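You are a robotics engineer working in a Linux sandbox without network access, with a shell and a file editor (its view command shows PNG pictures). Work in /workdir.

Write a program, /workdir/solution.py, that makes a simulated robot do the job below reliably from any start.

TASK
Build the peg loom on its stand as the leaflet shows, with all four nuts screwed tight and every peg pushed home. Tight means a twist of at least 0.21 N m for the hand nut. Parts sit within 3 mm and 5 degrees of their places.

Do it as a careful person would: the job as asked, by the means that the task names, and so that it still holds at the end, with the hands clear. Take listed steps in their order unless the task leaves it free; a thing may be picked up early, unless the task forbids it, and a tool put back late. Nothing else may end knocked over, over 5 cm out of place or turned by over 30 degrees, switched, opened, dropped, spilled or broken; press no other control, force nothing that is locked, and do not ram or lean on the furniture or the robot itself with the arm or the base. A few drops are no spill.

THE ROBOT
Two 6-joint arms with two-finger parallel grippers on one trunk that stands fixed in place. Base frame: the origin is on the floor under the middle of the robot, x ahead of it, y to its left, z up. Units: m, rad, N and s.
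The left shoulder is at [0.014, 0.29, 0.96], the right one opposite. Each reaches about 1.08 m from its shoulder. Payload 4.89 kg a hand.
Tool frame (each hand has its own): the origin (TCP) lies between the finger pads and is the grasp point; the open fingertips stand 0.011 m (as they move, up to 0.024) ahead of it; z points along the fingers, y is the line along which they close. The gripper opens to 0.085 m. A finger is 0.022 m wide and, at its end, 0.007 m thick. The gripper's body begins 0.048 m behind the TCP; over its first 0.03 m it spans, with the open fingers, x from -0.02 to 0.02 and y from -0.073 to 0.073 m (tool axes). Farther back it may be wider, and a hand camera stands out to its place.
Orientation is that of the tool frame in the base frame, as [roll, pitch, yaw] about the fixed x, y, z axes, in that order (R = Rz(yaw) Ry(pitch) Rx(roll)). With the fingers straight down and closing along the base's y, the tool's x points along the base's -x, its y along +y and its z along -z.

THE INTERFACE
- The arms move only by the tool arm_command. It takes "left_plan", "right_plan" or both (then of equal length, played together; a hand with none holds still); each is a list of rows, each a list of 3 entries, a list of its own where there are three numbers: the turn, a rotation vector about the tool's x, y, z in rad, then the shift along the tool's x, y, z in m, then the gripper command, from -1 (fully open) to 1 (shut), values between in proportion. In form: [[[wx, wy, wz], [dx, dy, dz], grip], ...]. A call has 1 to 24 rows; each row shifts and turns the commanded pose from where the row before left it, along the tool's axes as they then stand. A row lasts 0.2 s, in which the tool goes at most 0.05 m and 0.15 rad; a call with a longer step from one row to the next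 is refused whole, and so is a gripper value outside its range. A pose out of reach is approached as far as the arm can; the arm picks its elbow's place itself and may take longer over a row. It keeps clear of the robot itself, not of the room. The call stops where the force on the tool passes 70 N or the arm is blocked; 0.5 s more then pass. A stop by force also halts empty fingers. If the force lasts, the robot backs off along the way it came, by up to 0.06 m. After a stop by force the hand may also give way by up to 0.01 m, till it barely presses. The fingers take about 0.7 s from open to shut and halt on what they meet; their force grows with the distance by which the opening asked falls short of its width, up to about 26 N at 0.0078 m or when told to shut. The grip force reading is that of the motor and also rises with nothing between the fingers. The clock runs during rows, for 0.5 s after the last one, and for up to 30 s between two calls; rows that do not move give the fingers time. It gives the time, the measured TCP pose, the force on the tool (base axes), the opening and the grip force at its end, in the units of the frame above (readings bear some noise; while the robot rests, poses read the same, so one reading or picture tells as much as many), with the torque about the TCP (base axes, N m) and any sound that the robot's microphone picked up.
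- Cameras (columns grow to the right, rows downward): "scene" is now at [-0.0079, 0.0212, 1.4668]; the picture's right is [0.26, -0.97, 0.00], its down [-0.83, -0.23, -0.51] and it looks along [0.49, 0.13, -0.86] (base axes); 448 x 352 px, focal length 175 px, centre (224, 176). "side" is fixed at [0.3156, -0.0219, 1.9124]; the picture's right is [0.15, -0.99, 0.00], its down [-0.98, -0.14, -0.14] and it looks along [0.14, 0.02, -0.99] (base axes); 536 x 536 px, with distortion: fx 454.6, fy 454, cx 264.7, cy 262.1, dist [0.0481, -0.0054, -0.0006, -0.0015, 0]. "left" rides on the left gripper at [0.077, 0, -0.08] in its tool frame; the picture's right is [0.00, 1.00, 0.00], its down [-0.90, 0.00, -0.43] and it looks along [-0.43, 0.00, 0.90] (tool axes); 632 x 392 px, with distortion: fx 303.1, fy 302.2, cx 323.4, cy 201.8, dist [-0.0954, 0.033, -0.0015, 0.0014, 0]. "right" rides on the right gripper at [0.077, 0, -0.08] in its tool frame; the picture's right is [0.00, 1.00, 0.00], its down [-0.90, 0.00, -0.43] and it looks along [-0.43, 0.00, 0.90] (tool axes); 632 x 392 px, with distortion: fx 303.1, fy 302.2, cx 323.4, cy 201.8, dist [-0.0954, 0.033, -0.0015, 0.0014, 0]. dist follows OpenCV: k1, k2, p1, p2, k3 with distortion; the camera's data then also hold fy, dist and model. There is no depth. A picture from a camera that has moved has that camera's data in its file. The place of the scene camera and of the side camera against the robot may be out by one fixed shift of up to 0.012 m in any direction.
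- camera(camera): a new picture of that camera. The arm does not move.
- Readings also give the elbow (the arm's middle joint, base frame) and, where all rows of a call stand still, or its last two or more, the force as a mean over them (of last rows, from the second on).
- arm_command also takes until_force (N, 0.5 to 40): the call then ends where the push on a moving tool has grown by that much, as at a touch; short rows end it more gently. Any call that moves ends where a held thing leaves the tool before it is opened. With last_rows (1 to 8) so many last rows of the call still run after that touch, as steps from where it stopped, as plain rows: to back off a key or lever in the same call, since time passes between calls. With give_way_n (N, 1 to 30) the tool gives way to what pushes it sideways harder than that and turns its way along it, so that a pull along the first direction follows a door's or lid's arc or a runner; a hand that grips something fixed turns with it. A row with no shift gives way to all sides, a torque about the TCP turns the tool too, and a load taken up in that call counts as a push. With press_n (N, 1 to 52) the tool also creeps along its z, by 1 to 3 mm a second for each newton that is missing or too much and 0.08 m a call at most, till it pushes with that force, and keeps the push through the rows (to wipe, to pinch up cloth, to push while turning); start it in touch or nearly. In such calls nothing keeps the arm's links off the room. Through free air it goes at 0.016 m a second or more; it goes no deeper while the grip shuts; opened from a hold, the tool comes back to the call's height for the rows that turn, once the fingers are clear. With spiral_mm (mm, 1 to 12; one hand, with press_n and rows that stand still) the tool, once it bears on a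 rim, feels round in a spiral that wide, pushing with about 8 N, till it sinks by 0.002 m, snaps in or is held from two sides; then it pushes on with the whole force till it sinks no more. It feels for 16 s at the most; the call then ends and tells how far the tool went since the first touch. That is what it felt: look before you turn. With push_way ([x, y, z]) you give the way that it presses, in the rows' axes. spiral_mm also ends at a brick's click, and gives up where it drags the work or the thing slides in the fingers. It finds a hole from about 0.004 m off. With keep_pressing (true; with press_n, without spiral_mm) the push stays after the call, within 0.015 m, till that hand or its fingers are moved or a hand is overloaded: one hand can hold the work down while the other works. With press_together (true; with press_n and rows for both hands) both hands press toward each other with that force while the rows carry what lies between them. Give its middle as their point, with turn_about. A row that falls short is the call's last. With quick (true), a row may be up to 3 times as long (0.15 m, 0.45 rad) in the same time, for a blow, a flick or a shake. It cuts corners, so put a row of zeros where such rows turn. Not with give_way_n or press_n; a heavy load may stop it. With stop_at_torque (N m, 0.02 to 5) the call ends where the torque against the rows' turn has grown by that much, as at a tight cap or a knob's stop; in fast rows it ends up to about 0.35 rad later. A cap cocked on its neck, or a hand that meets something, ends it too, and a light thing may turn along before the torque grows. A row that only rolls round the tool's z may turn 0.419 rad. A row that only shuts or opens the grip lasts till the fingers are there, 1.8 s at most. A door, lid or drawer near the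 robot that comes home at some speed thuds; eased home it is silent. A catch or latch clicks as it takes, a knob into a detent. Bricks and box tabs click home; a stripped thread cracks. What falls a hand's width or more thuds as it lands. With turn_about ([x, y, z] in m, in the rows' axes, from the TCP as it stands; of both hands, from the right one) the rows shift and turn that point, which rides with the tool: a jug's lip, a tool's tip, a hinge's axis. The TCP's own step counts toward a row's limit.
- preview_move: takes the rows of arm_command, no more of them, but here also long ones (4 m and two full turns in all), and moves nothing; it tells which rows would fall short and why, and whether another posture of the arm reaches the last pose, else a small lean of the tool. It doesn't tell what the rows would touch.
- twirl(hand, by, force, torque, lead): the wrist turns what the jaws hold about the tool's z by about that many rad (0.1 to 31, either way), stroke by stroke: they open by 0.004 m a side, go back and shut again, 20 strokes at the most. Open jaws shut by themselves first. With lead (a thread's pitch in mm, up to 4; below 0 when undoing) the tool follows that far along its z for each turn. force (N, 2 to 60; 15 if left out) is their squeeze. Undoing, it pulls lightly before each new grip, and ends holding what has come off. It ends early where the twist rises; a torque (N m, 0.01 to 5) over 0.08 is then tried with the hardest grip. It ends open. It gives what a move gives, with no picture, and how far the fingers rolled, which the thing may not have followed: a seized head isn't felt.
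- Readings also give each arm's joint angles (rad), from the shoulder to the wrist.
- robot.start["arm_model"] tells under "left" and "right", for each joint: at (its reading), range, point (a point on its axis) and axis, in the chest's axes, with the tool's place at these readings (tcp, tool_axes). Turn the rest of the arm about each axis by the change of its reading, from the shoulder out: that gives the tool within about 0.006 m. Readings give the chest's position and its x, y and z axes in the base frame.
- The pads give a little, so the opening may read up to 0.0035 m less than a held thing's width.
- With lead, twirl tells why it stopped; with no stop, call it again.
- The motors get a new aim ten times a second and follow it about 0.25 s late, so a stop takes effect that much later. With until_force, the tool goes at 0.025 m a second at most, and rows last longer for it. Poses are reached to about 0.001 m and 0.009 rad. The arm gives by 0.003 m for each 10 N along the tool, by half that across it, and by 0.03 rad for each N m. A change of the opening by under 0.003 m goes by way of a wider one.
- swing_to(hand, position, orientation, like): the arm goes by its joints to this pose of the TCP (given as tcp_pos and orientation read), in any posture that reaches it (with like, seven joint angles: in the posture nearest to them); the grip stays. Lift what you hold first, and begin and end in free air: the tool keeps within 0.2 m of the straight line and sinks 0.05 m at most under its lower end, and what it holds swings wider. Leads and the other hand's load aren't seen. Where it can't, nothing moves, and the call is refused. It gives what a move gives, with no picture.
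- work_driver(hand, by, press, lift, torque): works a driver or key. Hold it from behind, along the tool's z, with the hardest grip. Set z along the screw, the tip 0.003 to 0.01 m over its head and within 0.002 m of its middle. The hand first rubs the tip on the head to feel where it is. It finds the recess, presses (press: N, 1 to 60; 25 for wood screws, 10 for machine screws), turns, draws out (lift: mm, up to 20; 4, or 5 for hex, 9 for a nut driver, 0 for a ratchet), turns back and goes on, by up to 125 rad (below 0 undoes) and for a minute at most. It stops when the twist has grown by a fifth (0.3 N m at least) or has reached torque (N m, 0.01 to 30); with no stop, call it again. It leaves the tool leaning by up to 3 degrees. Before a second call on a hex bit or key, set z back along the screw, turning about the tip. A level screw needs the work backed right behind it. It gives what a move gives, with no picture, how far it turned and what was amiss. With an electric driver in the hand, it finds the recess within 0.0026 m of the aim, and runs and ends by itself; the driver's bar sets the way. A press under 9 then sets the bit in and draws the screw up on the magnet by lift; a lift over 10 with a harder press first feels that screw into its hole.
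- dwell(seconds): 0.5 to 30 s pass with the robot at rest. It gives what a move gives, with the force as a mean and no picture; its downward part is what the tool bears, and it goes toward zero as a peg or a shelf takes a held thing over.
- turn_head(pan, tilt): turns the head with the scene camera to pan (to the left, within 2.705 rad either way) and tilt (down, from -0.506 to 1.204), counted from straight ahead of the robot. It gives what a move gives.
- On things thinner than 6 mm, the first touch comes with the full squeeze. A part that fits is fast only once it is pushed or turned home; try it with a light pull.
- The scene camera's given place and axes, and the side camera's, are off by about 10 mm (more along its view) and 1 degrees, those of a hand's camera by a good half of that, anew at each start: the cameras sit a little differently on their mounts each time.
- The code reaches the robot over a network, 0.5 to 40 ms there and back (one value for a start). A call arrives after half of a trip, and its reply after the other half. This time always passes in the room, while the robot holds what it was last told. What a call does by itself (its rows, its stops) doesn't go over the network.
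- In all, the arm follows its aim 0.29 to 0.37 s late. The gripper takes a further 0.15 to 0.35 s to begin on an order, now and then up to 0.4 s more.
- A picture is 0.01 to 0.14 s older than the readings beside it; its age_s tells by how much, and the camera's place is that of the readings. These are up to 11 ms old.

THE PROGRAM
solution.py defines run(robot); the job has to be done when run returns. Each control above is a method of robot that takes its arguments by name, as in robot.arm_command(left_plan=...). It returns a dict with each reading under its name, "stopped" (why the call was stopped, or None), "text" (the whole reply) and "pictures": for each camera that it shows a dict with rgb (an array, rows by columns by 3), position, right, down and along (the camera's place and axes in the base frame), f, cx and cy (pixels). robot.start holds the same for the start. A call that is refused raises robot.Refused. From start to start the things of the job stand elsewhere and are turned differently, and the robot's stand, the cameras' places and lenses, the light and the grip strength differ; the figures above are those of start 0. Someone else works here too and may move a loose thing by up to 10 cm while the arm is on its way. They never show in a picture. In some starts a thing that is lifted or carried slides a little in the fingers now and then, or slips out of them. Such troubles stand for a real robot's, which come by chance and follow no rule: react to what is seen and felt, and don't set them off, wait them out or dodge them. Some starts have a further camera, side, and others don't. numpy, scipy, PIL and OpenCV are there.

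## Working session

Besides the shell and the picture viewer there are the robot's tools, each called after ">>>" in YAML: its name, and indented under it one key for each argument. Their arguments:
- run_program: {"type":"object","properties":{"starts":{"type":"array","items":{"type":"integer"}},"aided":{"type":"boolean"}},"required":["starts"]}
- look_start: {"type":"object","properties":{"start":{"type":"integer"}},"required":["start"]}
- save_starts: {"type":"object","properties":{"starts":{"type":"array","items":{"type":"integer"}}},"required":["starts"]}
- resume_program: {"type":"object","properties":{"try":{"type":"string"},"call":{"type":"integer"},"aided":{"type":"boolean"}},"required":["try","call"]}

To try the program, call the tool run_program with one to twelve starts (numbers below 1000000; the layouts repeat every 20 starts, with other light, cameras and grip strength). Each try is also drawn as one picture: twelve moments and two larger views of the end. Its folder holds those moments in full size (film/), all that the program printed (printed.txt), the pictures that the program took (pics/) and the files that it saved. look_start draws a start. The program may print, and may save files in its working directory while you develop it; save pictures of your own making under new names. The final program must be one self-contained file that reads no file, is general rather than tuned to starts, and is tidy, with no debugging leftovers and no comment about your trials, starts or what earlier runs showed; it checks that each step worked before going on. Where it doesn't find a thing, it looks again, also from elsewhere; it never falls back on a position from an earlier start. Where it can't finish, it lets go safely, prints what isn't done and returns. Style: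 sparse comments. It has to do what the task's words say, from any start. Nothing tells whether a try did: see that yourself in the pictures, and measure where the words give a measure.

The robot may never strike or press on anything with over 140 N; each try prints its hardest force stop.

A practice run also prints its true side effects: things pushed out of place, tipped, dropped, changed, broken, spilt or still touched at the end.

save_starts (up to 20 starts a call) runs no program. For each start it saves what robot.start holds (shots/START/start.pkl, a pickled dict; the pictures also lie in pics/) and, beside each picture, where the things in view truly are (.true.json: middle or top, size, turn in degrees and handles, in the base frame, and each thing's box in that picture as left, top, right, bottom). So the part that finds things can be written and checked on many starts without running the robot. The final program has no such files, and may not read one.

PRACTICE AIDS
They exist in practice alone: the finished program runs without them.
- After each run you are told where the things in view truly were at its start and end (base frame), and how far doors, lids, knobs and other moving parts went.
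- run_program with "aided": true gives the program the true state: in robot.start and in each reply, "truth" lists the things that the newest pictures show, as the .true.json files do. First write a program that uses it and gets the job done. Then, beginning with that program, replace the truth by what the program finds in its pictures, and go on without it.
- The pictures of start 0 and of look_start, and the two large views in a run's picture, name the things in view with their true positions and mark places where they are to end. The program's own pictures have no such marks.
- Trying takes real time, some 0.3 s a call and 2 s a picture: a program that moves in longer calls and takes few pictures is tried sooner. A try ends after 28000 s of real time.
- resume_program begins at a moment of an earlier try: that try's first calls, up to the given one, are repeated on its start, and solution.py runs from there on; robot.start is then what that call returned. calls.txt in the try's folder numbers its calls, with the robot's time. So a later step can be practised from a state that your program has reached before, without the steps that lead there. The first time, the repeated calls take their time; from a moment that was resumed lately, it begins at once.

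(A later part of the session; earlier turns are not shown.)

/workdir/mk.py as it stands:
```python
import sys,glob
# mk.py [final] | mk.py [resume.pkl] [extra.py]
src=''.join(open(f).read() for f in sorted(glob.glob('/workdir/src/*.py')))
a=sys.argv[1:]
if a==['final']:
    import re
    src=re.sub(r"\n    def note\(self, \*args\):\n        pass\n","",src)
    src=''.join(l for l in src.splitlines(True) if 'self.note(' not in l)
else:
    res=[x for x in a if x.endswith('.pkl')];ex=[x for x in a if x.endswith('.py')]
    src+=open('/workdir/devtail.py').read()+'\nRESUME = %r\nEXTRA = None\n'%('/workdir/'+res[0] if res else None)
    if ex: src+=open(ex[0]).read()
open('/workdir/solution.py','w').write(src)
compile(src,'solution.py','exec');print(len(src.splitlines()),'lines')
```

```bash
cd /workdir && ls && wc -l src/* && cat scen.sh && cat x5.py
```

```text
__pycache__
base.py
cal0.py
collect.py
dev.py
devtail.py
e10.py
e11.py
e2_applied.py
e7.py
e8.py
e9.py
ed.py
found0.pkl
found1.pkl
full.py
kin.py
lg.py
lint.py
lit.py
m0.pkl
meas.py
mk.py
mon.txt
mont.py
o0.txt
o1.txt
o2.txt
o3.txt
off.py
p0.py
p1.py
p2.py
p3.py
p4.py
pics
runs
scen.sh
shots
showdata.py
showlog.py
solution.py
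src
src_bak2
src_bak3
src_bak4
start0
t1.py
t10.py
t11.py
t12.py
t13.py
t14.py
t15.py
t16.py
t17.py
t18.py
t19.py
t2.py
t20.py
t21.py
t22.py
t23.py
t24.py
t25.py
t26.py
t27.py
t28.py
t29.py
t3.py
t30.py
t31.py
t32.py
t33.py
t34.py
t35.py
t36.py
t37.py
t38.py
t39.py
t4.py
t40.py
t41.py
t5.py
t6.py
t7.py
t8.py
t9.py
two.sh
v
x1.py
x2.py
x3.py
x4.py
x5.py
    86 src/a_geom.py
   189 src/aa_shapes.py
   121 src/b_view.py
   328 src/bb_fit.py
   180 src/c_arm.py
   239 src/d_bench.py
   761 src/e_build.py
  1904 total
#!/bin/bash
# scen.sh 'dict text'
python - "$1" <<'P'
import sys
open('/tmp/hook.py','w').write('\nSCENARIOS = %r\n'%('SCEN = '+sys.argv[1])+open('/workdir/x5.py').read())
P
python mk.py /tmp/hook.py


START = int(re.search(r'start(\d+)', os.getcwd())[1])
R_, B_, N_, D_, P_ = STEPS[:2], STEPS[2:4], STEPS[4:8], STEPS[8:10], STEPS[10:]
exec(SCENARIOS)
SC = SCEN.get(START, dict(steps=STEPS[:], limit=5400))
STEPS[:] = SC['steps']
LIMIT = SC.get('limit', 3000)
_prepare, _aim, _follow = Builder.prepare, Builder.aim, Arm.follow
DROP = []


def prepare(self):
    _prepare(self)
    if SC.get('lying'):
        other = copy.copy(PEG)
        for t in self.bench.loose:
            if t.shape is PEG and t.upright:
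                t.shape = other
                KIT[PEG] -= 1
    self.place = self.bench.stand.p
    for shape in SC.get('flip', ()):
        part = [t for t in self.bench.loose if t.shape is shape and t.upright][0]
        part.T = part.T @ pose(0 * X, turn(np.pi * X))
        _fit = best_fit
        globals()['best_fit'] = lambda thing, *a: flipped(_fit, thing, *a)
        try:
            way = self.plan(part, [])
            if not way:
                self.relay(part, [])
                way = self.plan(part, [])
            log('FLIP', shape.name, bool(way))
            _search = self.search
            self.search = lambda s: None
            self.overturn(part, way)
        except Exception:
            log(traceback.format_exc())
            self.free_hand()
        globals()['best_fit'] = _fit
        vars(self).pop('search', None)
        self.search(shape)


def flipped(f, thing, *a):
    F = pose(0 * X, turn(np.pi * X))
    fit = f(Thing(thing.shape, thing.T @ F), *a)
    fit.T = fit.T @ F
    return fit


def aim(self, seat):
    arm, shape = self.arm, self.arm.load.shape
    todo = SC.get('drops', {}).get(shape)
    f = todo.pop(0) if todo else None
    if isinstance(f, tuple):
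        p = apply(self.bench.stand.T, [f[0], f[1], f[2] if len(f) > 2 else 0.1])
        goal = next(self.ranked(arm, self.places(self.alike(shape, pose(p, self.bench.stand.T[:3, :3] @ seat[:3, :3] @ turn((f[3] if len(f) > 3 else 0) * Z))), arm.hold), arm.width + 0.012, arm.load, 0.02))
        self.travel(goal)
        log('DROPPED', shape.name, arm.p * 1000)
        arm.grip(arm.width + 0.015)
        raise Trouble('injected')
    if f is not None:
        DROP.append(f)
    goal = _aim(self, seat)
    todo = SC.get('skew', {}).get(shape)
    f = todo.pop(0) if todo else None
    if f:
        pivot = apply(goal @ arm.hold, f[0] * STUD_SPAN[shape] * X)
        goal = pose(pivot, turn(f[1] * Z)) @ pose(-pivot) @ goal
        log('SKEW', f, 'axis', (goal @ arm.hold)[:3, 0])
    return goal


if SC.get('noswivel'):
    Builder.swivel = lambda *a: None


def follow(self, path):
    if DROP and self.load:
        f = DROP.pop()
        rows = self.rows(path) + [[[0, 0, 0], [0, 0, 0], 1.0] for _ in range(4)]
        k = int(f * len(path))
        for row in rows[k:]:
            row[2] = 1 - 2 * (self.width + 0.015) / 0.085
        self.play(rows[:k + 4])
        log('DROPPED', self.load.shape.name, self.p * 1000)
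        self.grip(0)
        raise Trouble('injected')
    return _follow(self, path)


Builder.prepare, Builder.aim, Arm.follow = prepare, aim, follow


_withdraw = Builder.withdraw


def withdraw(self):
    rng = np.random.default_rng(START)
    for shape, count in SC.get('litter', ()):
        spots = [(rng.uniform(-0.01, 0.01), rng.uniform(-0.07, -0.02)), (rng.uniform(-0.01, 0.01), rng.uniform(0.02, 0.07)),
                 (rng.choice([-0.05, 0, 0.05]) + rng.uniform(-0.005, 0.005), 0.1), (rng.choice([-0.05, 0, 0.05]) + rng.uniform(-0.005, 0.005), -0.1)]
        for k in rng.permutation(4)[:count]:
            try:
                p = apply(self.bench.stand.T, [*spots[k], rng.uniform(0.09, 0.11)])
                part = None
                for _ in range(3):
                    part = part or self.fetch(shape, pose(p))
                arm = self.arm
                self.lift()
                tilt = rng.choice([0, 0.25, 0.5, 0.7])
                options = [(rng.random() * 3, pose(p, tool(a, tilt)) @ pose(-arm.hold[:3, 3])) for a in np.arange(12) * np.pi / 6]
                self.travel(next(self.ranked(arm, options, arm.width + 0.012, part, 0.02)))
                arm.load = None
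                self.bench.loose.remove(part)
                arm.grip(arm.width + 0.02)
                log('LITTER', shape.name, np.array(spots[k]) * 1000, tilt)
                arm.step(shifted(arm.T, 0.04 * Z))
            except Exception:
                log(traceback.format_exc())
                self.free_hand()
        log('ROUND')
        p = self.bench.stand.p
        self.bench.measure_loom(self.look_at(p + np.r_[rng.uniform(-0.08, 0.08, 2), 0], 3))
        self.bench.measure_loom(self.look_at(p, 3))
        self.look_at(p, 2, VANTAGES[3:])
        self.look_at(p, 4, CLOSE_VANTAGES)
        log('ROUND END')
    _withdraw(self)


Builder.withdraw = withdraw
```

```bash
cd /workdir && cat src/e_build.py | head -520
```

```text
class Builder:
    def __init__(self, robot):
        self.arms = [Arm(robot, side) for side in ('left', 'right')]
        self.faults, self.random = (Trouble, robot.Refused, ValueError, np.linalg.LinAlgError, cv2.error), np.random.default_rng(0)
        self.arm, self.bench, self.place, self.free = None, None, None, None
        self.failures, self.tight = 0, 0

    # Moving

    def use(self, arm):
        if self.arm not in (None, arm):
            self.travel(self.arm.park)
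        self.arm = arm

    def route(self, goal):
        """Poses through free air to a goal, as low as the things on the table allow, or None."""
        arm, q = self.arm, self.arm.solve(goal)
        if q is None:
            return None
        cloud = np.r_[self.bench.cloud(arm.load), self.bench.clutter] if self.bench else np.zeros((0, 3))
        hand = hand_boxes(max(arm.width, 0.0425 * (1 - arm.order)))
        bodies = [(np.eye(4), hand)] + ([(arm.hold, np.array([span(arm.load.shape.half)]))] if arm.load else [])
        table = self.bench.table if self.bench else 0

        def room(T):
            return np.min([np.r_[gaps(T @ at, boxes, cloud), lowest(T @ at, boxes) - table] for at, boxes in bodies], axis=0)

        tree, ends = cKDTree(cloud), np.minimum(room(arm.T), room(goal))
        elbowroom = np.clip(min(arm_room(arm, T, tree, table) for T in (arm.T, goal)), -0.05, 0) - 0.003
        for margin, z in itertools.product((0.02, 0.007), [0, *np.arange(max(arm.p[2], goal[2, 3]), HIGH + 0.08, 0.02)]):
            up, over = (shifted(T, max(z - T[2, 3], 0) * Z) for T in (arm.T, goal))
            path = arm.line(arm.T, up) + arm.line(up, over, arm.twist_to(q)) + arm.line(over, goal)
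            need = np.minimum(ends, margin) - 0.003
            if all((room(T) >= need).all() for T in path) and all(arm_room(arm, T, tree, table) > elbowroom for T in path[::3]):
                return path
        return None

    def travel(self, goal):
        path = self.route(goal)
        if path is None:
            raise Trouble(f'no free way for the {self.arm.side} arm')
        self.arm.follow(path)

    def ranked(self, arm, options, opening, part, hover):
        """Yields the hand poses that are free and within reach, the best first. Options are (penalty, pose)."""
        cloud, hand, rated = self.bench.cloud(part), hand_boxes(opening), []
        tree, all_round = cKDTree(cloud), cKDTree(np.r_[cloud, self.bench.clutter])
        for penalty, T in options:
            close = cloud[tree.query(T[:3, 3], 200)[1]]
            if T[2, 2] < -0.45 and lowest(T, hand) > self.bench.table + 0.001 and gaps(T, hand, close).min() > 0.001:
                near = cloud[norm(cloud - T[:3, 3], axis=1) < 0.33]
                room = min(gaps(U, hand, near).min(initial=1) for U in (T, backed(T, 0.02), backed(T, 0.05)))
                if room > 0.001:
                    wrist, penalty = arm.guess(T)[5], penalty + self.failures * self.random.random()
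                    rated.append((penalty + 600 * max(0.008 - room, 0) + 0.3 * abs(wrist - arm.q[5]) + 3 * (abs(wrist) > 2.8), T))
        for _, T in sorted(rated, key=lambda item: item[0]):
            if arm_room(arm, T, all_round, self.bench.table) > 0 and arm.reaches(backed(T, hover), T):
                yield T

    # Looking

    def overview(self, reach=0.0):
        views = []
        for arm, y in ((self.arms[1], -0.15), (self.arms[0], 0.1), (self.arms[0], 0.42)):
            self.use(arm)
            arm.set_opening(0.085)
            for x, pitch in ((0.48, 0.4), (0.62, -0.1)):
                self.travel(pose([x - reach, y * (1 + 4 * reach), HIGH], tool(0, pitch)))
                views.append(arm.look())
        return views

    def survey(self, target, count, vantages=VANTAGES):
        """Pictures of a place from several sides."""
        arm, views = self.arm, []
        arm.set_opening(0.085)
        ahead, hand = heading(self.bench.stand.p - arm.points[0]) / 2, hand_boxes(0.085)
        cloud = np.r_[self.bench.cloud(), self.bench.clutter]
        tree = cKDTree(cloud)
        for yaw, pitch, aside, distance in vantages:
            R = tool(ahead + yaw, pitch)
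            T = pose(target + R @ (aside * Y - CAMERA - distance * GAZE), R)
            path = gaps(T, hand, cloud).min() > 0.03 and arm_room(arm, T, tree, self.bench.table) > 0 and arm.reaches(T) and self.route(T)
            if path:
                arm.follow(path)
                views.append(arm.look())
            if len(views) == count:
                break
        return views

    def prepare(self):
        """Finds the things on the table and calibrates both hand cameras on them."""
        for arm in self.arms:
            arm.step(shifted(arm.T, (HIGH - arm.p[2]) * Z), 0.04)
        for arm in self.arms:
            self.use(arm)
        for reach in (0, 0.08, -0.05):
            try:
                self.bench = None
                views = self.overview(reach)
                self.bench = bench = Bench(views)
                for arm in self.arms:
                    self.use(arm)
                    side = [t.p for t in bench.others(bench.stand) if t.shape is not LEAFLET and (t.p - bench.stand.p) @ (-bench.stand.p[1], bench.stand.p[0], 0) * arm.points[0, 1] > 0]
                    aim = bench.stand.p + np.clip(np.mean(side or [bench.stand.p], axis=0) - bench.stand.p, -0.18, 0.18)
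                    views += self.survey(aim * (0.92, 1, 1), 7)
                    if bench.calibrate(arm, [view for view in views if view.arm is arm]) > 0.6:
                        raise Trouble(f'the pictures of the {arm.side} camera do not agree')
                break
            except self.faults as trouble:
                print('looking again:', trouble)
        else:
            raise Trouble('the workplace could not be made out')
        bench.find_leaflets(views)
        bench.chart(views)
        bench.update(views, bench.stand.p, 0.5)
        bench.chart(views)
        lines = sorted((0.082, -0.082), key=lambda x: -norm(apply(bench.stand.T, x * X)[:2]))
        if lines[0] < 0:
            bench.place_stand(spun(bench.stand.T, np.pi))

    def look_at(self, place, count, vantages=VANTAGES):
        self.use(min(self.arms, key=lambda arm: abs(arm.distance(place) - 0.5) + 0.15 * (arm is not self.arm)))
        return self.survey(np.array([*place[:2], self.bench.table]), count, vantages)

    def spot_astray(self, shape, views, place):
        """Looks for a part that lies on or against something, then again from close by; gives it and how sure that is."""
        views = views + self.look_at(place, 2, VANTAGES[3:])
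        part, sure = self.bench.find_astray(shape, views, place)
        self.note('astray?', None, [sure / 1000, *(part.p if part else ())])
        if part:
            views += self.look_at(part.p, 3, CLOSE_VANTAGES)
            self.bench.update(views[::-1], part.p, 0.06)
        return self.bench.find_astray(shape, views, part.p) if part and self.bench.missing(shape) > 0 else (None, 0)

    def search(self, shape):
        """Looks around the place of the last work, and farther out while no loose part of that shape is known."""
        bench, guesses, located = self.bench, [(None, 0.4)], False
        sweep = [bench.stand.p + turn(a * Z) @ (0.24 * X) for a in (1.6, -1.6, 3.1, -0.7, 0.7, -2.4, 2.4)]
        for i, place in enumerate([self.place, bench.stand.p] + sweep):
            views = self.look_at(place, 3)
            located |= bool(views) and bench.update(views, place, 0.28)
            if views and bench.missing(shape) > 0:
                guesses.append(self.spot_astray(shape, views, place))
                self.note('astray', None, [guesses[-1][1] / 1000, *(guesses[-1][0].p if guesses[-1][0] else ())])
                if guesses[-1][1] > 0.7:
                    break
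            if located and (bench.missing(shape) <= 0 or i > 0 and any(part.shape is shape for part in bench.loose)):
                return
        part = max(guesses, key=lambda guess: guess[1])[0]
        if part:
            bench.loose.append(part)
        else:
            self.failures += 3

    # Handling

    def pinches(self, part, yaws, pitches, offsets, tips, width):
        """Hand poses whose fingertips reach down to that height around points along the part, with penalties."""
        pads, options = hand_boxes(width)[:2], []
        for yaw, pitch, offset in itertools.product(yaws, pitches, offsets):
            T = pose(part.p + offset, tool(yaw, pitch)) @ pose((0.011 * np.sin(pitch), 0, 0.003 - pads[0, 1, 2]))
            height = max(tips + offset[2], self.bench.table + 0.002)
            options.append((8 * abs(pitch) + 100 * norm(offset), shifted(T, (height - lowest(T, pads)) * Z)))
        return options

    def grasps(self, part, overturn):
        """The hand poses that pinch a part squarely, to carry or to overturn it, and the width that they meet."""
        shape, standing = part.shape, abs(part.axis[2]) > 0.7
        yaws = np.arange(24) * np.pi / 12 if standing else heading(part.axis) + np.array([0, np.pi])
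        if standing and shape is NUT:
            yaws = heading(part.T[:3, 0]) + (np.arange(12) + 0.5) * FACET
        width = 2 * (shape.half[np.abs(part.T[2, 1:3]).argmin() + 1] if shape.long else shape.half[0])
        offsets = (0, 0.02, -0.02, 0.04, -0.04) if shape.long else (0,) if standing else (0.009,) if shape is PEG else (0.003,)
        pitches = (0,) if standing else (0, 0.25, -0.25, 0.5, -0.5)
        depth = 0.0005 if shape is PEG and standing else 0.008 if shape is ROD or shape is NUT and not part.upright else 0.0045
        if overturn and not shape.long:
            pitches = (0.96, 0.8, -0.6, -0.8) + (0.5, -0.35) * (shape is NUT and not standing)
        elif overturn and part.inverted:
            offsets, pitches, depth = span(shape.half[0] - 0.02), (0.96,), 0.007
        elif overturn:
            depth = 0.0075 - shape.half[1]
        return self.pinches(part, yaws, pitches, np.outer(offsets, part.axis), part.p[2] - depth, width), width

    def overturns(self, part, grasp):
        """Places for a part that is not upright, turned towards upright as far as the hand can take it."""
        axis = swing(grasp[:3, 2], -Z) if part.inverted else swing(part.T[:3, 2], Z)
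        if part.shape.long:
            angle, short = (np.pi, 1.13) if part.inverted else (np.pi / 2, 0.8)
        else:
            angle, short = np.pi / 2, 0.4 * (part.shape is NUT and not part.inverted)
        return self.bench.spots(part, turn(angle * axis / norm(axis)) @ part.T[:3, :3], -short * axis / norm(axis))

    @staticmethod
    def alike(shape, target):
        return [(0, spun(target, angle)) for angle in ((0, np.pi) if shape.long else np.arange(24) * np.pi / 12)]

    @staticmethod
    def places(targets, hold):
        return [(penalty, T @ inverse(hold)) for penalty, T in targets]

    def by_reach(self, *places):
        return sorted(self.arms, key=lambda arm: sum(abs(arm.distance(p) - 0.52) for p in places) + 0.15 * (arm is not self.arm))

    def plan(self, part, targets):
        """An arm and a grasp with which the part can be brought to one of the targets or, without any, be overturned."""
        options, width = self.grasps(part, not targets)
        for slack, arm in itertools.product((0.014, 0.008), self.by_reach(part.p, *(T[:3, 3] for _, T in targets[:1]))):
            for grasp in itertools.islice(self.ranked(arm, options, width + slack, part, 0.08), 12 if targets else 30):
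                places = self.places(targets or self.overturns(part, grasp), inverse(grasp) @ part.T)
                if next(self.ranked(arm, places, width + 0.012, part, 0.06), None) is not None:
                    return arm, inverse(part.T) @ grasp, width, slack
        return None

    def inspect(self, part, grasp):
        """Fits a part from above the hand pose that grasps it."""
        arm = self.arm
        wide = part.shape.long and self.route(grasp @ pose((0.03, 0, -0.15)))
        if wide:
            arm.follow(wide)
        else:
            self.travel(backed(grasp, 0.08))
        view = arm.look()
        return best_fit(part, [view], self.bench.others(part), FLAT, 0.008), view

    def pinch(self, part, grasp, width, leeway):
        """Goes down to a grasp, unless it is held up by more than the leeway, and shuts the fingers."""
        arm, way = self.arm, grasp[:3, 2]
        above = backed(grasp, (part.cloud[:, 2].max() + 0.005 + leeway - lowest(grasp, hand_boxes(width)[:2])) / -way[2])
        arm.follow(self.route(above) or arm.line(arm.T, above))
        arm.settle(above, 0.001)
        self.free = arm.force
        left = arm.advance(grasp, way, 5)
        if left > leeway:
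            raise Trouble(f'the fingers met something beside the {part.shape.name}')
        arm.settle(backed(grasp, (left + 0.002) * bool(arm.stopped and left > 0.0015)), 0.0007, 3)
        arm.grip(0)
        arm.grip_width = arm.width

    def take(self, part, arm, grasp, width, slack):
        self.use(arm)
        arm.set_opening(width + slack)
        planned, self.place = part.T @ grasp, part.p
        fit, _ = self.inspect(part, planned)
        if not fit.good:
            raise Trouble(f'the {part.shape.name} is not where it was')
        if abs(part.axis[2]) > 0.7:
            facet = wrap(heading(fit.T[:3, 0]) - heading(part.T[:3, 0]), FACET) * (part.shape is NUT)
            grasp = spun(shifted(planned, fit.p - part.p), facet)
        elif fit.T[:3, 2] @ part.T[:3, 2] > 0:
            grasp = fit.T @ grasp
        else:
            part.T = fit.T
            raise Trouble(f'the {part.shape.name} lies the other way round')
        part.T = fit.T
        self.pinch(part, grasp, width, 0.0015)
        self.note('width', None, [arm.width])
        if not -0.0055 < arm.width - width < 0.003:
            raise Trouble(f'the {part.shape.name} was not caught squarely')
        # The pads centre the part and square it up, so only its pitch and its place along them are as seen.
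        seen, meant = inverse(arm.T) @ part.T, inverse(grasp) @ part.T
        pitch = rotvec(seen[:3, :3] @ meant[:3, :3].T)[1]
        arm.load, arm.hold = part, pose(seen[:3, 3] * (1, 0, 1), turn(pitch * Y) @ meant[:3, :3])

    def lift(self):
        """Raises the held part straight up until it is clear of all that is next to it."""
        arm = self.arm
        cloud, body = self.bench.cloud(arm.load), arm.load.cloud
        near = cloud[cKDTree(body[:, :2]).query(cloud[:, :2])[0] < 0.012, 2]
        arm.step(shifted(arm.T, np.clip(near.max(initial=0) + 0.02 - body[:, 2].min(), 0.035, 0.08) * Z))
        self.note('lift', None, (self.free - arm.force) / 1000)

    def release(self):
        arm = self.arm
        arm.load = None
        arm.grip(arm.width + 0.012)
        arm.step(backed(arm.T, 0.045), 0.012)

    def set_down(self, targets):
        """Lowers the held part to one of the targets until it touches the table."""
        arm, part = self.arm, self.arm.load
        hand, places = hand_boxes(arm.width + 0.012), self.places(targets, arm.hold)
        lifts = [max(self.bench.table + 0.0015 - lowest(T, hand), 0) for _, T in places]
        places = [(penalty + 300 * lift, shifted(T, lift * Z)) for (penalty, T), lift in zip(places, lifts)]
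        goal = next(self.ranked(arm, places, arm.width + 0.012, part, 0.06), None)
        if goal is None:
            raise Trouble(f'no free place for the {part.shape.name}')
        self.travel(shifted(goal, 0.04 * Z))
        arm.settle(shifted(goal, (0.03 if part.astray else 0.012) * Z), 0.002)
        free = arm.force
        arm.advance(shifted(goal, -0.003 * Z), -Z, 3, 0.002)
        arm.relax(free)
        arm.hold = inverse(arm.T) @ shifted(part.T, (self.bench.table - part.cloud[:, 2].min()) * Z)
        part.T, self.place = arm.T @ arm.hold, part.p

    def put_aside(self):
        """Lays the held part on the open table, the way up that it is nearest to."""
        part = self.arm.load
        up = min((rest[2, :3] for rest in part.shape.rests), key=lambda side: -side @ part.T[2, :3])
        level = turn(swing(part.axis, part.axis * (1, 1, 0) if abs(part.axis[2]) < 0.7 else np.sign(part.axis[2]) * Z)) @ part.T[:3, :3]
        if part.shape is not ROD and up @ level[2] > 0.95:
            level = turn(swing(level @ up, Z)) @ level
        self.set_down(self.bench.spots(part, level))
        self.release()

    def relay(self, part, targets):
        """Moves a part to a free place from which it can be taken further; False if there is no such way."""
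        spots = self.bench.spots(part, part.T[:3, :3])
        for spot in spots[1::3] if spots and self.plan(part, spots) else []:
            way = self.plan(Thing(part.shape, spot[1]), targets) and self.plan(part, [spot])
            if way:
                self.take(part, *way)
                self.lift()
                self.set_down([spot])
                self.release()
                return True
        return False

    def unfold(self):
        """Lowers a beam that leans on its far end until it lies; meanwhile it pivots between the pads."""
        arm, part = self.arm, self.arm.load
        foot = part.cloud[part.cloud[:, 2] < part.cloud[:, 2].min() + 0.002].mean(0)
        fall, lean, spoke = swing(part.T[:3, 2], Z), swing(arm.R[:, 2], -Z), apply(arm.T, 0.015 * Z) - foot
        path = [pose(foot + 0.99 * turn(t * fall) @ spoke, turn(min(1.3 * t, 1) * lean) @ arm.R) for t in np.arange(1, 20) * 0.05]
        arm.load, self.place = None, foot + turn(fall) @ spoke / 2
        arm.follow([backed(T, 0.015) for T in path])

    def overturn(self, part, way):
        """Turns a part towards upright and looks how it came to rest."""
        inverted = part.inverted
        self.take(part, *way)
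        targets = self.overturns(part, self.arm.T)
        self.lift()
        self.set_down(targets)
        part.astray = True
        if inverted and part.shape.long:
            self.unfold()
        self.release()
        self.search(part.shape)

    def tell_top(self, part):
        """Looks at the faces of a beam that lies on its side, to tell which is its top."""
        yaw = heading(part.T[:3, 2]) - heading(self.bench.stand.p - self.by_reach(part.p)[0].points[0]) / 2
        views = self.look_at(part.p, 2, [(yaw + side, pitch, 0, 0.24) for pitch in (-0.4, -0.2) for side in (0, np.pi)])
        if views:
            fits = [Fit(Thing(part.shape, spun(part.T, a)), views, self.bench.others(part)) for a in (0, np.pi)]
            self.note('top', fits[0], [fits[0].score / 1000, fits[1].score / 1000, fits[1].marks / 1000])
            part.T = max(fits, key=lambda fit: fit.score).T

    def rough_grasps(self, part):
        """Yields arms, hand poses, widths and openings that get some hold on a part which lies awkwardly."""
        own, frame, cloud = heading(part.axis), heading(self.bench.stand.T[:3, 0]), self.bench.cloud(part)
        yaws = [own, own + np.pi / 2, frame, frame + np.pi / 2, own + 0.35, own - 0.35, own + 0.8, own - 0.8]
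        for yaw in yaws[:1 if part.shape.long else None]:
            width = np.ptp(part.cloud @ tool(yaw)[:, 1])
            if part.shape.long:
                offsets = np.outer(self.bench.threaded(part) or np.linspace(-1, 1, 11) * (part.shape.half[0] - 0.01), part.axis)
            else:
                offsets = np.outer(np.arange(-3, 4) * 0.0035, turn(yaw * Z) @ X)
            options = self.pinches(part, (yaw, yaw + np.pi), np.arange(-6, 8) * 0.13, offsets, part.p[2] - 0.004, width)
            for slack, arm in itertools.product((0.018, 0.008), self.by_reach(part.p)):
                jaws = np.array([span(np.array([0.011, (width + slack) / 2, 0.023]))])
                for grasp in self.ranked(arm, options, width + slack, part, 0.08):
                    if part.shape.long or gaps(grasp, jaws, cloud).min() > 0:
                        yield arm, grasp, width, width + slack

    def extract(self, part):
        """Gets hold of a part that lies awkwardly and takes it to the open table; False if the fingers can not get at it."""
        arm, grasp, width, opening = next(self.rough_grasps(part), (None,) * 4)
        if arm is None:
            return False
        self.use(arm)
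        arm.set_opening(opening)
        self.travel(backed(grasp, 0.08))
        self.pinch(part, grasp, width, 0.008)
        self.note('rough width', None, [arm.width, width])
        if not part.shape.half.min() < arm.width < width + 0.008:
            raise Trouble(f'the fingers missed the {part.shape.name}')
        hold = inverse(arm.T) @ part.T
        arm.load, arm.hold, arm.grip_width = part, pose(hold[:3, 3] * (1, 0, 1), hold[:3, :3]), 0.0
        start = arm.T
        clear = arm.step(backed(start, 0.04 if part.shape.long else 0.08), 0.01, until_force=6)
        if clear:
            self.lift()
        if not clear or self.free[2] - arm.force[2] > 2.5:
            arm.load = None
            arm.step(start, 0.01)
            raise Trouble(f'the {part.shape.name} hangs on something')
        self.put_aside()
        return True

    def slide(self, ways):
        """Takes the loom by a bar and slides it over the table through the places of one of the ways; False if none will do."""
        bench, handles = self.bench, []
        for bar in (thing for thing in bench.built if thing.shape is BAR):
            options, width = self.grasps(bar, False)
            handles += [(bar, arm, T) for arm in self.by_reach(bar.p) for T in itertools.islice(self.ranked(arm, options, width + 0.014, bar, 0.08), 1)]
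        tree = cKDTree(np.r_[bench.cloud(), bench.clutter])
        for way, (bar, arm, grasp) in itertools.product(ways, handles):
            poses = [grasp] + [shifted(grasp, place - bench.stand.p) for place in way]
            if all(arm_room(arm, T, tree, bench.table) > 0 for T in poses) and arm.reaches(*poses, backed(poses[-1], 0.08)):
                break
        else:
            return False
        self.take(bar, arm, inverse(bar.T) @ grasp, width, 0.014)
        arm.load, offset = None, bench.stand.p - arm.p
        try:
            for place in way:
                back = bool(bench.trail) and place is bench.trail[-1]
                bench.trail += [] if back else [bench.stand.p]
                arrived = arm.step(pose(place - offset, arm.R), until_force=30)
                bench.place_stand(shifted(bench.stand.T, (arm.p + offset - bench.stand.p) * (1, 1, 0)))
                self.note('slid', None, np.r_[bench.stand.p, (arm.force - self.free) / 1000])
                if not arrived:
                    raise Trouble('the loom does not slide')
                del bench.trail[len(bench.trail) - back:]
        finally:
            arm.relax(self.free)
            self.release()
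        return True

    def uncover(self, part):
        """Slides the loom away from a part; False if there is no room for that."""
        bench = self.bench
        trapped, start = bench.traps(part), bench.stand.p
        if norm(part.p - start) > 0.2 or not self.slide(bench.escapes(part)):
            return False
        self.place = part.p + trapped * (bench.trail[-1] - start)
        self.failures += 1
        return True

    def slide_back(self):
        if not self.slide([self.bench.trail[::-1]]):
            raise Trouble('the loom can not be slid back')
        self.bench.update(self.look_at(self.bench.stand.p, 2), self.bench.stand.p, 0.2)

    def rescue(self, part):
        """Brings a part that lies awkwardly into the open and looks how it came to rest."""
        self.place, part.astray, bench = part.p, True, self.bench
        means = (self.uncover, self.extract) if bench.traps(part) != (self.failures % 4 == 3) else (self.extract, self.uncover)
        used = next((step for step in means if step(part)), None)
        if used is None:
            raise Trouble(f'the fingers can not get at the {part.shape.name}')
        self.search(part.shape)
        for freed in bench.loose:
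            freed.astray |= used == self.uncover and freed.shape is part.shape and norm(freed.p - self.place) < 0.03

    # Assembling

    def check_hold(self, view):
        """Takes a slide of the part between the pads into account; that of a smooth rod does not show."""
        arm = self.arm
        freedoms = np.array([[*Z, 0, 0, 0], [*arm.R[:, 0], 0, 0, 0], [0, 0, 0, *arm.R[:, 1]]])[:3 if arm.load.shape in STUD_SPAN else 1]
        fits = [best_fit(Thing(arm.load.shape, shifted(arm.load.T, -drop * Z)), [view], [], freedoms, 0.003) for drop in (0, 0.004, 0.008)]
        fit = max(fits, key=lambda f: f.score + 0.05 * (f is fits[0]))
        self.note('hold', fit, np.r_[arm.R.T @ (fit.p - arm.load.p), rotvec(fit.T[:3, :3] @ arm.load.T[:3, :3].T) @ arm.R[:, 1]])
        slid = fit.quality > 0.13 and fit.marks > 0.45 and fit.p[2] < arm.load.p[2] - 0.002
        if arm.load.shape is not ROD and (fit.good or slid):
            arm.load.T, arm.hold = fit.T, inverse(arm.T) @ pose(fit.p, fit.T[:3, :3] if arm.load.shape.long else arm.load.T[:3, :3])

    def guided(self, shape, target, view):
        """Corrects a target by the very studs or holes that the part is to meet."""
        bench = self.bench
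        if shape is NUT:
            guide = Thing(STUD, pose([*target[:2, 3], bench.table]))
            fit = Fit(guide, [view], [self.arm.load], FLAT[:2], 0.003)
        elif shape in (BAR, PEG):
            guide = bench.stand if shape is BAR else min((t for t in bench.built if t.shape is BAR), key=lambda t: norm(t.p - target[:3, 3]))
            fit = Fit(guide, [view], bench.others(guide, bench.stand), FLAT, 0.002)
        else:
            return target
        closer = fit.T @ inverse(guide.T) @ target
        self.note('guide', fit, np.r_[closer[:2, 3] - target[:2, 3], rotvec(closer[:3, :3] @ target[:3, :3].T)[2]])
        return closer if fit.quality > 0.45 and norm(closer[:3, 3] - target[:3, 3]) < (0.002 if shape is BAR else 0.005) else target

    def aim(self, seat):
        """Measures the loom and the held part from above; gives the hand pose that seats the part."""
        arm, bench, part = self.arm, self.bench, self.arm.load
        options = self.places(self.alike(part.shape, bench.stand.T @ seat), arm.hold)
        if part.shape is NUT:
            options = [(abs(arm.guess(T)[5] + 2.4), T) for _, T in options]
        goal = next(self.ranked(arm, options, arm.width + 0.012, part, 0.06), None)
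        if goal is None:
            raise Trouble(f'the place of the {part.shape.name} is out of reach')
        seat = inverse(bench.stand.T) @ goal @ arm.hold
        hover = shifted(goal, (ENTRY[part.shape] + 0.045) * Z)
        aside = shifted(hover, bench.stand.T[:3, :3] @ (seat[:3, 3] * (0, -1, 0)) if part.shape is RAIL else 0.03 * goal[:3, 0])
        self.travel(aside if part.shape.long and arm.solve(aside) is not None else hover)
        view = arm.look()
        self.check_hold(view)
        if not bench.measure_loom([view]):
            raise Trouble('the stand is not where it was')
        return self.guided(part.shape, bench.stand.T @ seat, view) @ inverse(arm.hold)

    def note(self, *args):
        pass

    def lower(self, goal):
        """Brings the held part down towards its seat until it bears on something; gives the seat's height."""
        arm, part = self.arm, self.arm.load
        self.travel(shifted(goal, (ENTRY[part.shape] + 0.012) * Z))
        arm.settle(shifted(goal, (ENTRY[part.shape] + 0.003) * Z), 0.00045)
        self.note('above', None, np.r_[(arm.p - goal[:3, 3])[:2], rotvec(arm.R @ goal[:3, :3].T)])
        self.free = arm.force
        arm.press(PUSH[part.shape])
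        self.note('insert', None, np.r_[(arm.p - goal[:3, 3])[:2], part.p[2] - (goal @ arm.hold)[2, 3], (arm.force - self.free) / 1000])
        return (goal @ arm.hold)[2, 3]

    def swivel(self, canted):
        """Where only one hole of a beam has found its stud, swings the other end about that stud until it drops too."""
        arm, part = self.arm, self.arm.load
        low = 1 if np.cross(Z, part.axis) @ arm.torque > 0 else -1
        for end, way in itertools.product((low, -low), (1, 1, 1, -1, -1, -1, -1, -1, -1, 1, 1, 1)):
            pivot, before = apply(arm.hold, end * STUD_SPAN[part.shape] * X) * (1, 1, 0), part.p[2]
            arm.roll(way * WRIST_STEP, press_n=6, turn_about=pivot.tolist())
            self.note('swivel %d %d' % (end, way), None, np.r_[part.p[2] - self.bench.table, (arm.force - self.free) / 1000, arm.torque / 10])
            if part.p[2] < before - 0.002:
                arm.press(PUSH[part.shape])
            if not canted():
```

```bash
cd /workdir && sed -n 520,770p src/e_build.py
```

```text
            if not canted():
                return

    def insert(self, seat):
        """Pushes the held part onto its studs or into its notches or hole; gives its seat, or None if it stays above."""
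        arm, part = self.arm, self.arm.load
        level, force = self.lower(self.aim(seat)), PUSH[part.shape]
        depth = lambda: level + ENTRY[part.shape] - part.p[2]
        canted = lambda: part.shape in STUD_SPAN and 0.002 < depth() < 0.016
        if part.p[2] - level > HOME[part.shape]:
            self.check_hold(arm.look())
        if depth() < 0.003:
            arm.press(force, 4, spiral_mm=3)
            self.note('spiral', None, np.r_[part.p[2] - level, (arm.force - self.free) / 1000, arm.torque / 10])
        if canted():
            self.swivel(canted)
        arm.press(1.6 * force, 5)
        self.note('harder', None, np.r_[part.p[2] - level, (arm.force - self.free) / 1000])
        home, caught = part.p[2] - level < HOME[part.shape], canted()
        arm.relax(self.free)
        if caught:
            # Pulled up by its middle, a beam that is canted on a stud would take the stand along.
            arm.load, part.astray, self.place = None, True, part.p
            raise Trouble(f'the {part.shape.name} is canted on a stud')
        return seat if home else None

    def start_nut(self, seat):
        """Gives the held nut its first turn on a stud; gives where it then sits, or None if it has not caught."""
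        arm, nut = self.arm, self.arm.load
        goal = self.aim(seat)
        level = self.lower(goal)
        start, caught = arm.q[5], max(level + HOME[NUT], nut.p[2] - 0.0005)
        arm.roll(self.wrist_range(nut)[1] - start, press_n=PUSH[NUT])
        self.note('first turn', None, np.r_[(arm.p - goal[:3, 3])[:2], nut.p[2] - level, (arm.q[5] - start) / 1000, (arm.force - self.free) / 1000])
        if nut.p[2] > caught:
            arm.roll(start - arm.q[5])
            return None
        arm.relax(self.free)
        return shifted(seat, (THREAD - PITCH * (arm.q[5] - start) / (2 * np.pi)) * Z)

    def wrist_range(self, nut):
        """The wrist angles between which the hand can turn about the vertical where it is."""
        arm = self.arm
        cloud, hand = self.bench.cloud(nut), hand_boxes(arm.width + 0.012)
        ends = [arm.q[5], arm.q[5]]
        for i, step in enumerate((-0.1, 0.1)):
            while abs(ends[i] + step) < 2.85 and gaps(spun(arm.T, arm.q[5] - ends[i] - step), hand, cloud).min() > 0.003:
                ends[i] += step
        return ends

    def regrip(self, goal, wrist):
        """Opens the fingers, turns them back by whole facets of the nut towards that wrist angle and shuts them again."""
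        arm = self.arm
        arm.relax(self.free)
        arm.grip(arm.grip_width + 0.012)
        arm.roll(-FACET * int((arm.q[5] - wrist) / FACET))
        arm.settle(pose(goal, turn(swing(arm.R[:, 2], -Z)) @ arm.R), 0.0007, 3)
        arm.grip(0)

    def snug(self, end):
        """Turns a nut on in small steps until it is tight or the twist has long stopped growing; gives the twist it bore."""
        arm, twists, borne = self.arm, [0.0] * 2, []
        while len(borne) < 26 and arm.q[5] < end and max(borne, default=0) < TWIST_AIM and max(borne[:-9], default=0) < 0.17:
            # Pressing on the nut keeps the stand from turning along.
            arm.roll(6 * WRIST_STEP, press_n=min(7 + self.failures, 10))
            twists.append(arm.torque[2])
            borne.append(np.mean(twists[-3:]))
        self.note('snug', None, np.r_[twists[2:]] / 10)
        return max(borne, default=0)

    def tighten(self, nut):
        """Runs a nut down its stud stroke by stroke and turns it tight."""
        way = self.plan(nut, self.alike(NUT, nut.T))
        if way is None:
            raise Trouble('the nut is out of reach')
        self.take(nut, *way)
        arm, (low, high) = self.arm, self.wrist_range(nut)
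        arm.load, seated = None, arm.p - (nut.seat[2, 3] - NUT_SEAT) * Z
        left, twist = 2 * np.pi * (nut.seat[2, 3] - NUT_SEAT) / PITCH - 0.8, 0.0
        for _ in range(20):
            if high - arm.q[5] < (0.3 if left > 0.1 else 1.4):
                self.regrip(seated + (nut.seat[2, 3] - NUT_SEAT) * Z, low)
            start = arm.q[5]
            if left > 0.1:
                free = arm.roll(min(left, high - start), lead=PITCH, stop_at_torque=0.15)
                left = (left - (arm.q[5] - start)) * free
            else:
                twist, left = self.snug(high), 3.0
            nut.seat = shifted(nut.seat, -min(PITCH * (arm.q[5] - start) / (2 * np.pi), nut.seat[2, 3] - NUT_SEAT) * Z)
            self.note('stroke %d' % bool(arm.stopped), None, np.r_[arm.p - seated, nut.seat[2, 3] - NUT_SEAT, arm.width, np.r_[arm.q[5] - start, arm.torque[2]] / 1000])
            if twist > 0.15 or norm((arm.p - seated)[:2]) > 0.005:
                break
        arm.relax(self.free)
        self.release()
        if twist < TWIST_LEAST:
            raise Trouble('the nut does not get tight')
        nut.seat = pose([*nut.seat[:2, 3], NUT_SEAT])
        self.confirm(nut, nut.seat)
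        self.tight += 1
        return True

    def confirm(self, part, seat):
        """Looks whether the part just let go of sits in its place."""
        bench = self.bench
        level = turn(swing(part.axis, part.axis * (1, 1, 0)) if part.shape is ROD else swing(part.T[:3, 2] * np.sign(part.T[2, 2]), Z))
        part.T = pose([*part.p[:2], bench.table + seat[2, 3]], level @ part.T[:3, :3])
        fit, view = self.inspect(part, backed(self.arm.T, -0.045))
        bench.measure_loom([view], 0.008)
        part.T = fit.T
        self.note('seated', fit, fit.p - (bench.stand.T @ seat)[:3, 3])
        if not fit.good or not bench.fills(part, seat):
            raise Trouble(f'the {part.shape.name} is not in its place')

    def fetch(self, shape, target):
        """Takes a part that can go straight to the target, or else gets one ready and gives None."""
        parts = sorted((t for t in self.bench.loose if t.shape is shape), key=lambda t: (not t.upright, norm(t.p - target[:3, 3])))
        if not parts:
            raise Trouble(f'no loose {shape.name} is in sight')
        targets = {True: self.alike(shape, target), False: []}
        for part in parts:
            if shape is BAR and not (part.upright or part.inverted):
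                self.tell_top(part)
            way = self.plan(part, targets[part.upright])
            if way and part.upright:
                self.take(part, *way)
                return part
            if way:
                self.overturn(part, way)
                return None
        if not any(self.relay(part, targets[part.upright]) for part in parts):
            self.rescue(parts[0])
        return None

    def install(self, shape, seat):
        """Brings a part to its seat; False if something else had to be seen to first."""
        bench = self.bench
        for part in bench.loose:
            if part.shape is shape and bench.fills(part, seat):
                bench.count_built(part, pose([*seat[:2, 3], max(part.p[2] - bench.table, seat[2, 3]) if shape is NUT else seat[2, 3]], seat[:3, :3]))
                return True
            if bench.in_the_way(part):
                self.rescue(part)
                return False
        if bench.trail:
            self.slide_back()
            return False
        part = self.fetch(shape, bench.stand.T @ seat)
        if part is None:
            return False
        for _ in range(2):
            self.lift()
            reached = self.start_nut(seat) if shape is NUT else self.insert(seat)
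            if reached is not None:
                break
        else:
            raise Trouble(f'the {shape.name} does not go in')
        self.place = part.p
        self.release()
        self.confirm(part, reached)
        bench.count_built(part, reached)
        return True

    def free_hand(self):
        arm = self.arm
        if arm.holding:
            self.lift()
            self.put_aside()
        else:
            if arm.load and arm.load in self.bench.loose:
                self.bench.loose.remove(arm.load)
                self.place = arm.p
            self.release()

    def persist(self, shape, action, *arguments):
        """Repeats an action until it has worked; after trouble the hand is freed and the table is looked over."""
        self.failures, troubled = 0, False
        for _ in range(24):
            try:
                if troubled:
                    self.free_hand()
                    self.search(shape)
                    troubled = False
                if action(*arguments):
                    return
            except self.faults as trouble:
                print('trying again:', trouble)
                self.failures, troubled = self.failures + 1, True
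            if self.failures > 10:
                break
        raise Trouble(f'gave up on a {shape.name}')

    def audit(self):
        """Looks over the whole loom; a rod or peg that has left its place becomes due again."""
        bench = self.bench
        doubtful = [part for part in bench.built if part.shape in (ROD, PEG)]
        for vantages in (VANTAGES, VANTAGES[3:]):
            views = self.look_at(bench.stand.p, 3, vantages)
            if not views or not bench.measure_loom(views):
                raise Trouble('the loom is not where it was')
            fits = [Fit(part, views, bench.others(part, bench.stand), UPRIGHT, 0.003) for part in doubtful]
            self.note('audit', None, np.r_[[fit.quality for fit in fits]] / 10)
            doubtful = [part for part, fit in zip(doubtful, fits) if not fit.good or norm(fit.p - part.p) > 0.0028]
            if not doubtful:
                break
        bench.built, self.place = [part for part in bench.built if part not in doubtful], bench.stand.p
        return True

    def build(self):
        self.prepare()
        self.place = self.bench.stand.p
        for _ in range(3):
            for shape, seat in self.bench.due():
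                self.persist(shape, self.install, shape, seat)
                if shape is NUT:
                    self.persist(shape, self.tighten, self.bench.built[-1])
            self.persist(PEG, self.audit)
            if not self.bench.due():
                break

    def withdraw(self):
        """Puts down what the hand may still hold and takes it away from the work."""
        steps = (self.free_hand, self.release) + (self.slide_back,) * bool(self.bench and self.bench.trail)
        for step in steps + (lambda: self.travel(self.arm.park),):
            try:
                step()
            except self.faults as trouble:
                print('while withdrawing:', trouble)

    def work(self):
        try:
            self.build()
        except self.faults as trouble:
            print('stopped:', trouble)
        self.withdraw()
        due = [shape for shape, _ in (self.bench.due() if self.bench else STEPS)]
        undone = [f'{due.count(shape)} x {shape.name} not in place' for shape in KIT if shape in due]
        undone += [f'{KIT[NUT] - self.tight} x nut not tight'] * (self.tight < KIT[NUT])
        print('not done: ' + ', '.join(undone) if undone else 'the loom is built')


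def run(robot):
    Builder(robot).work()
```

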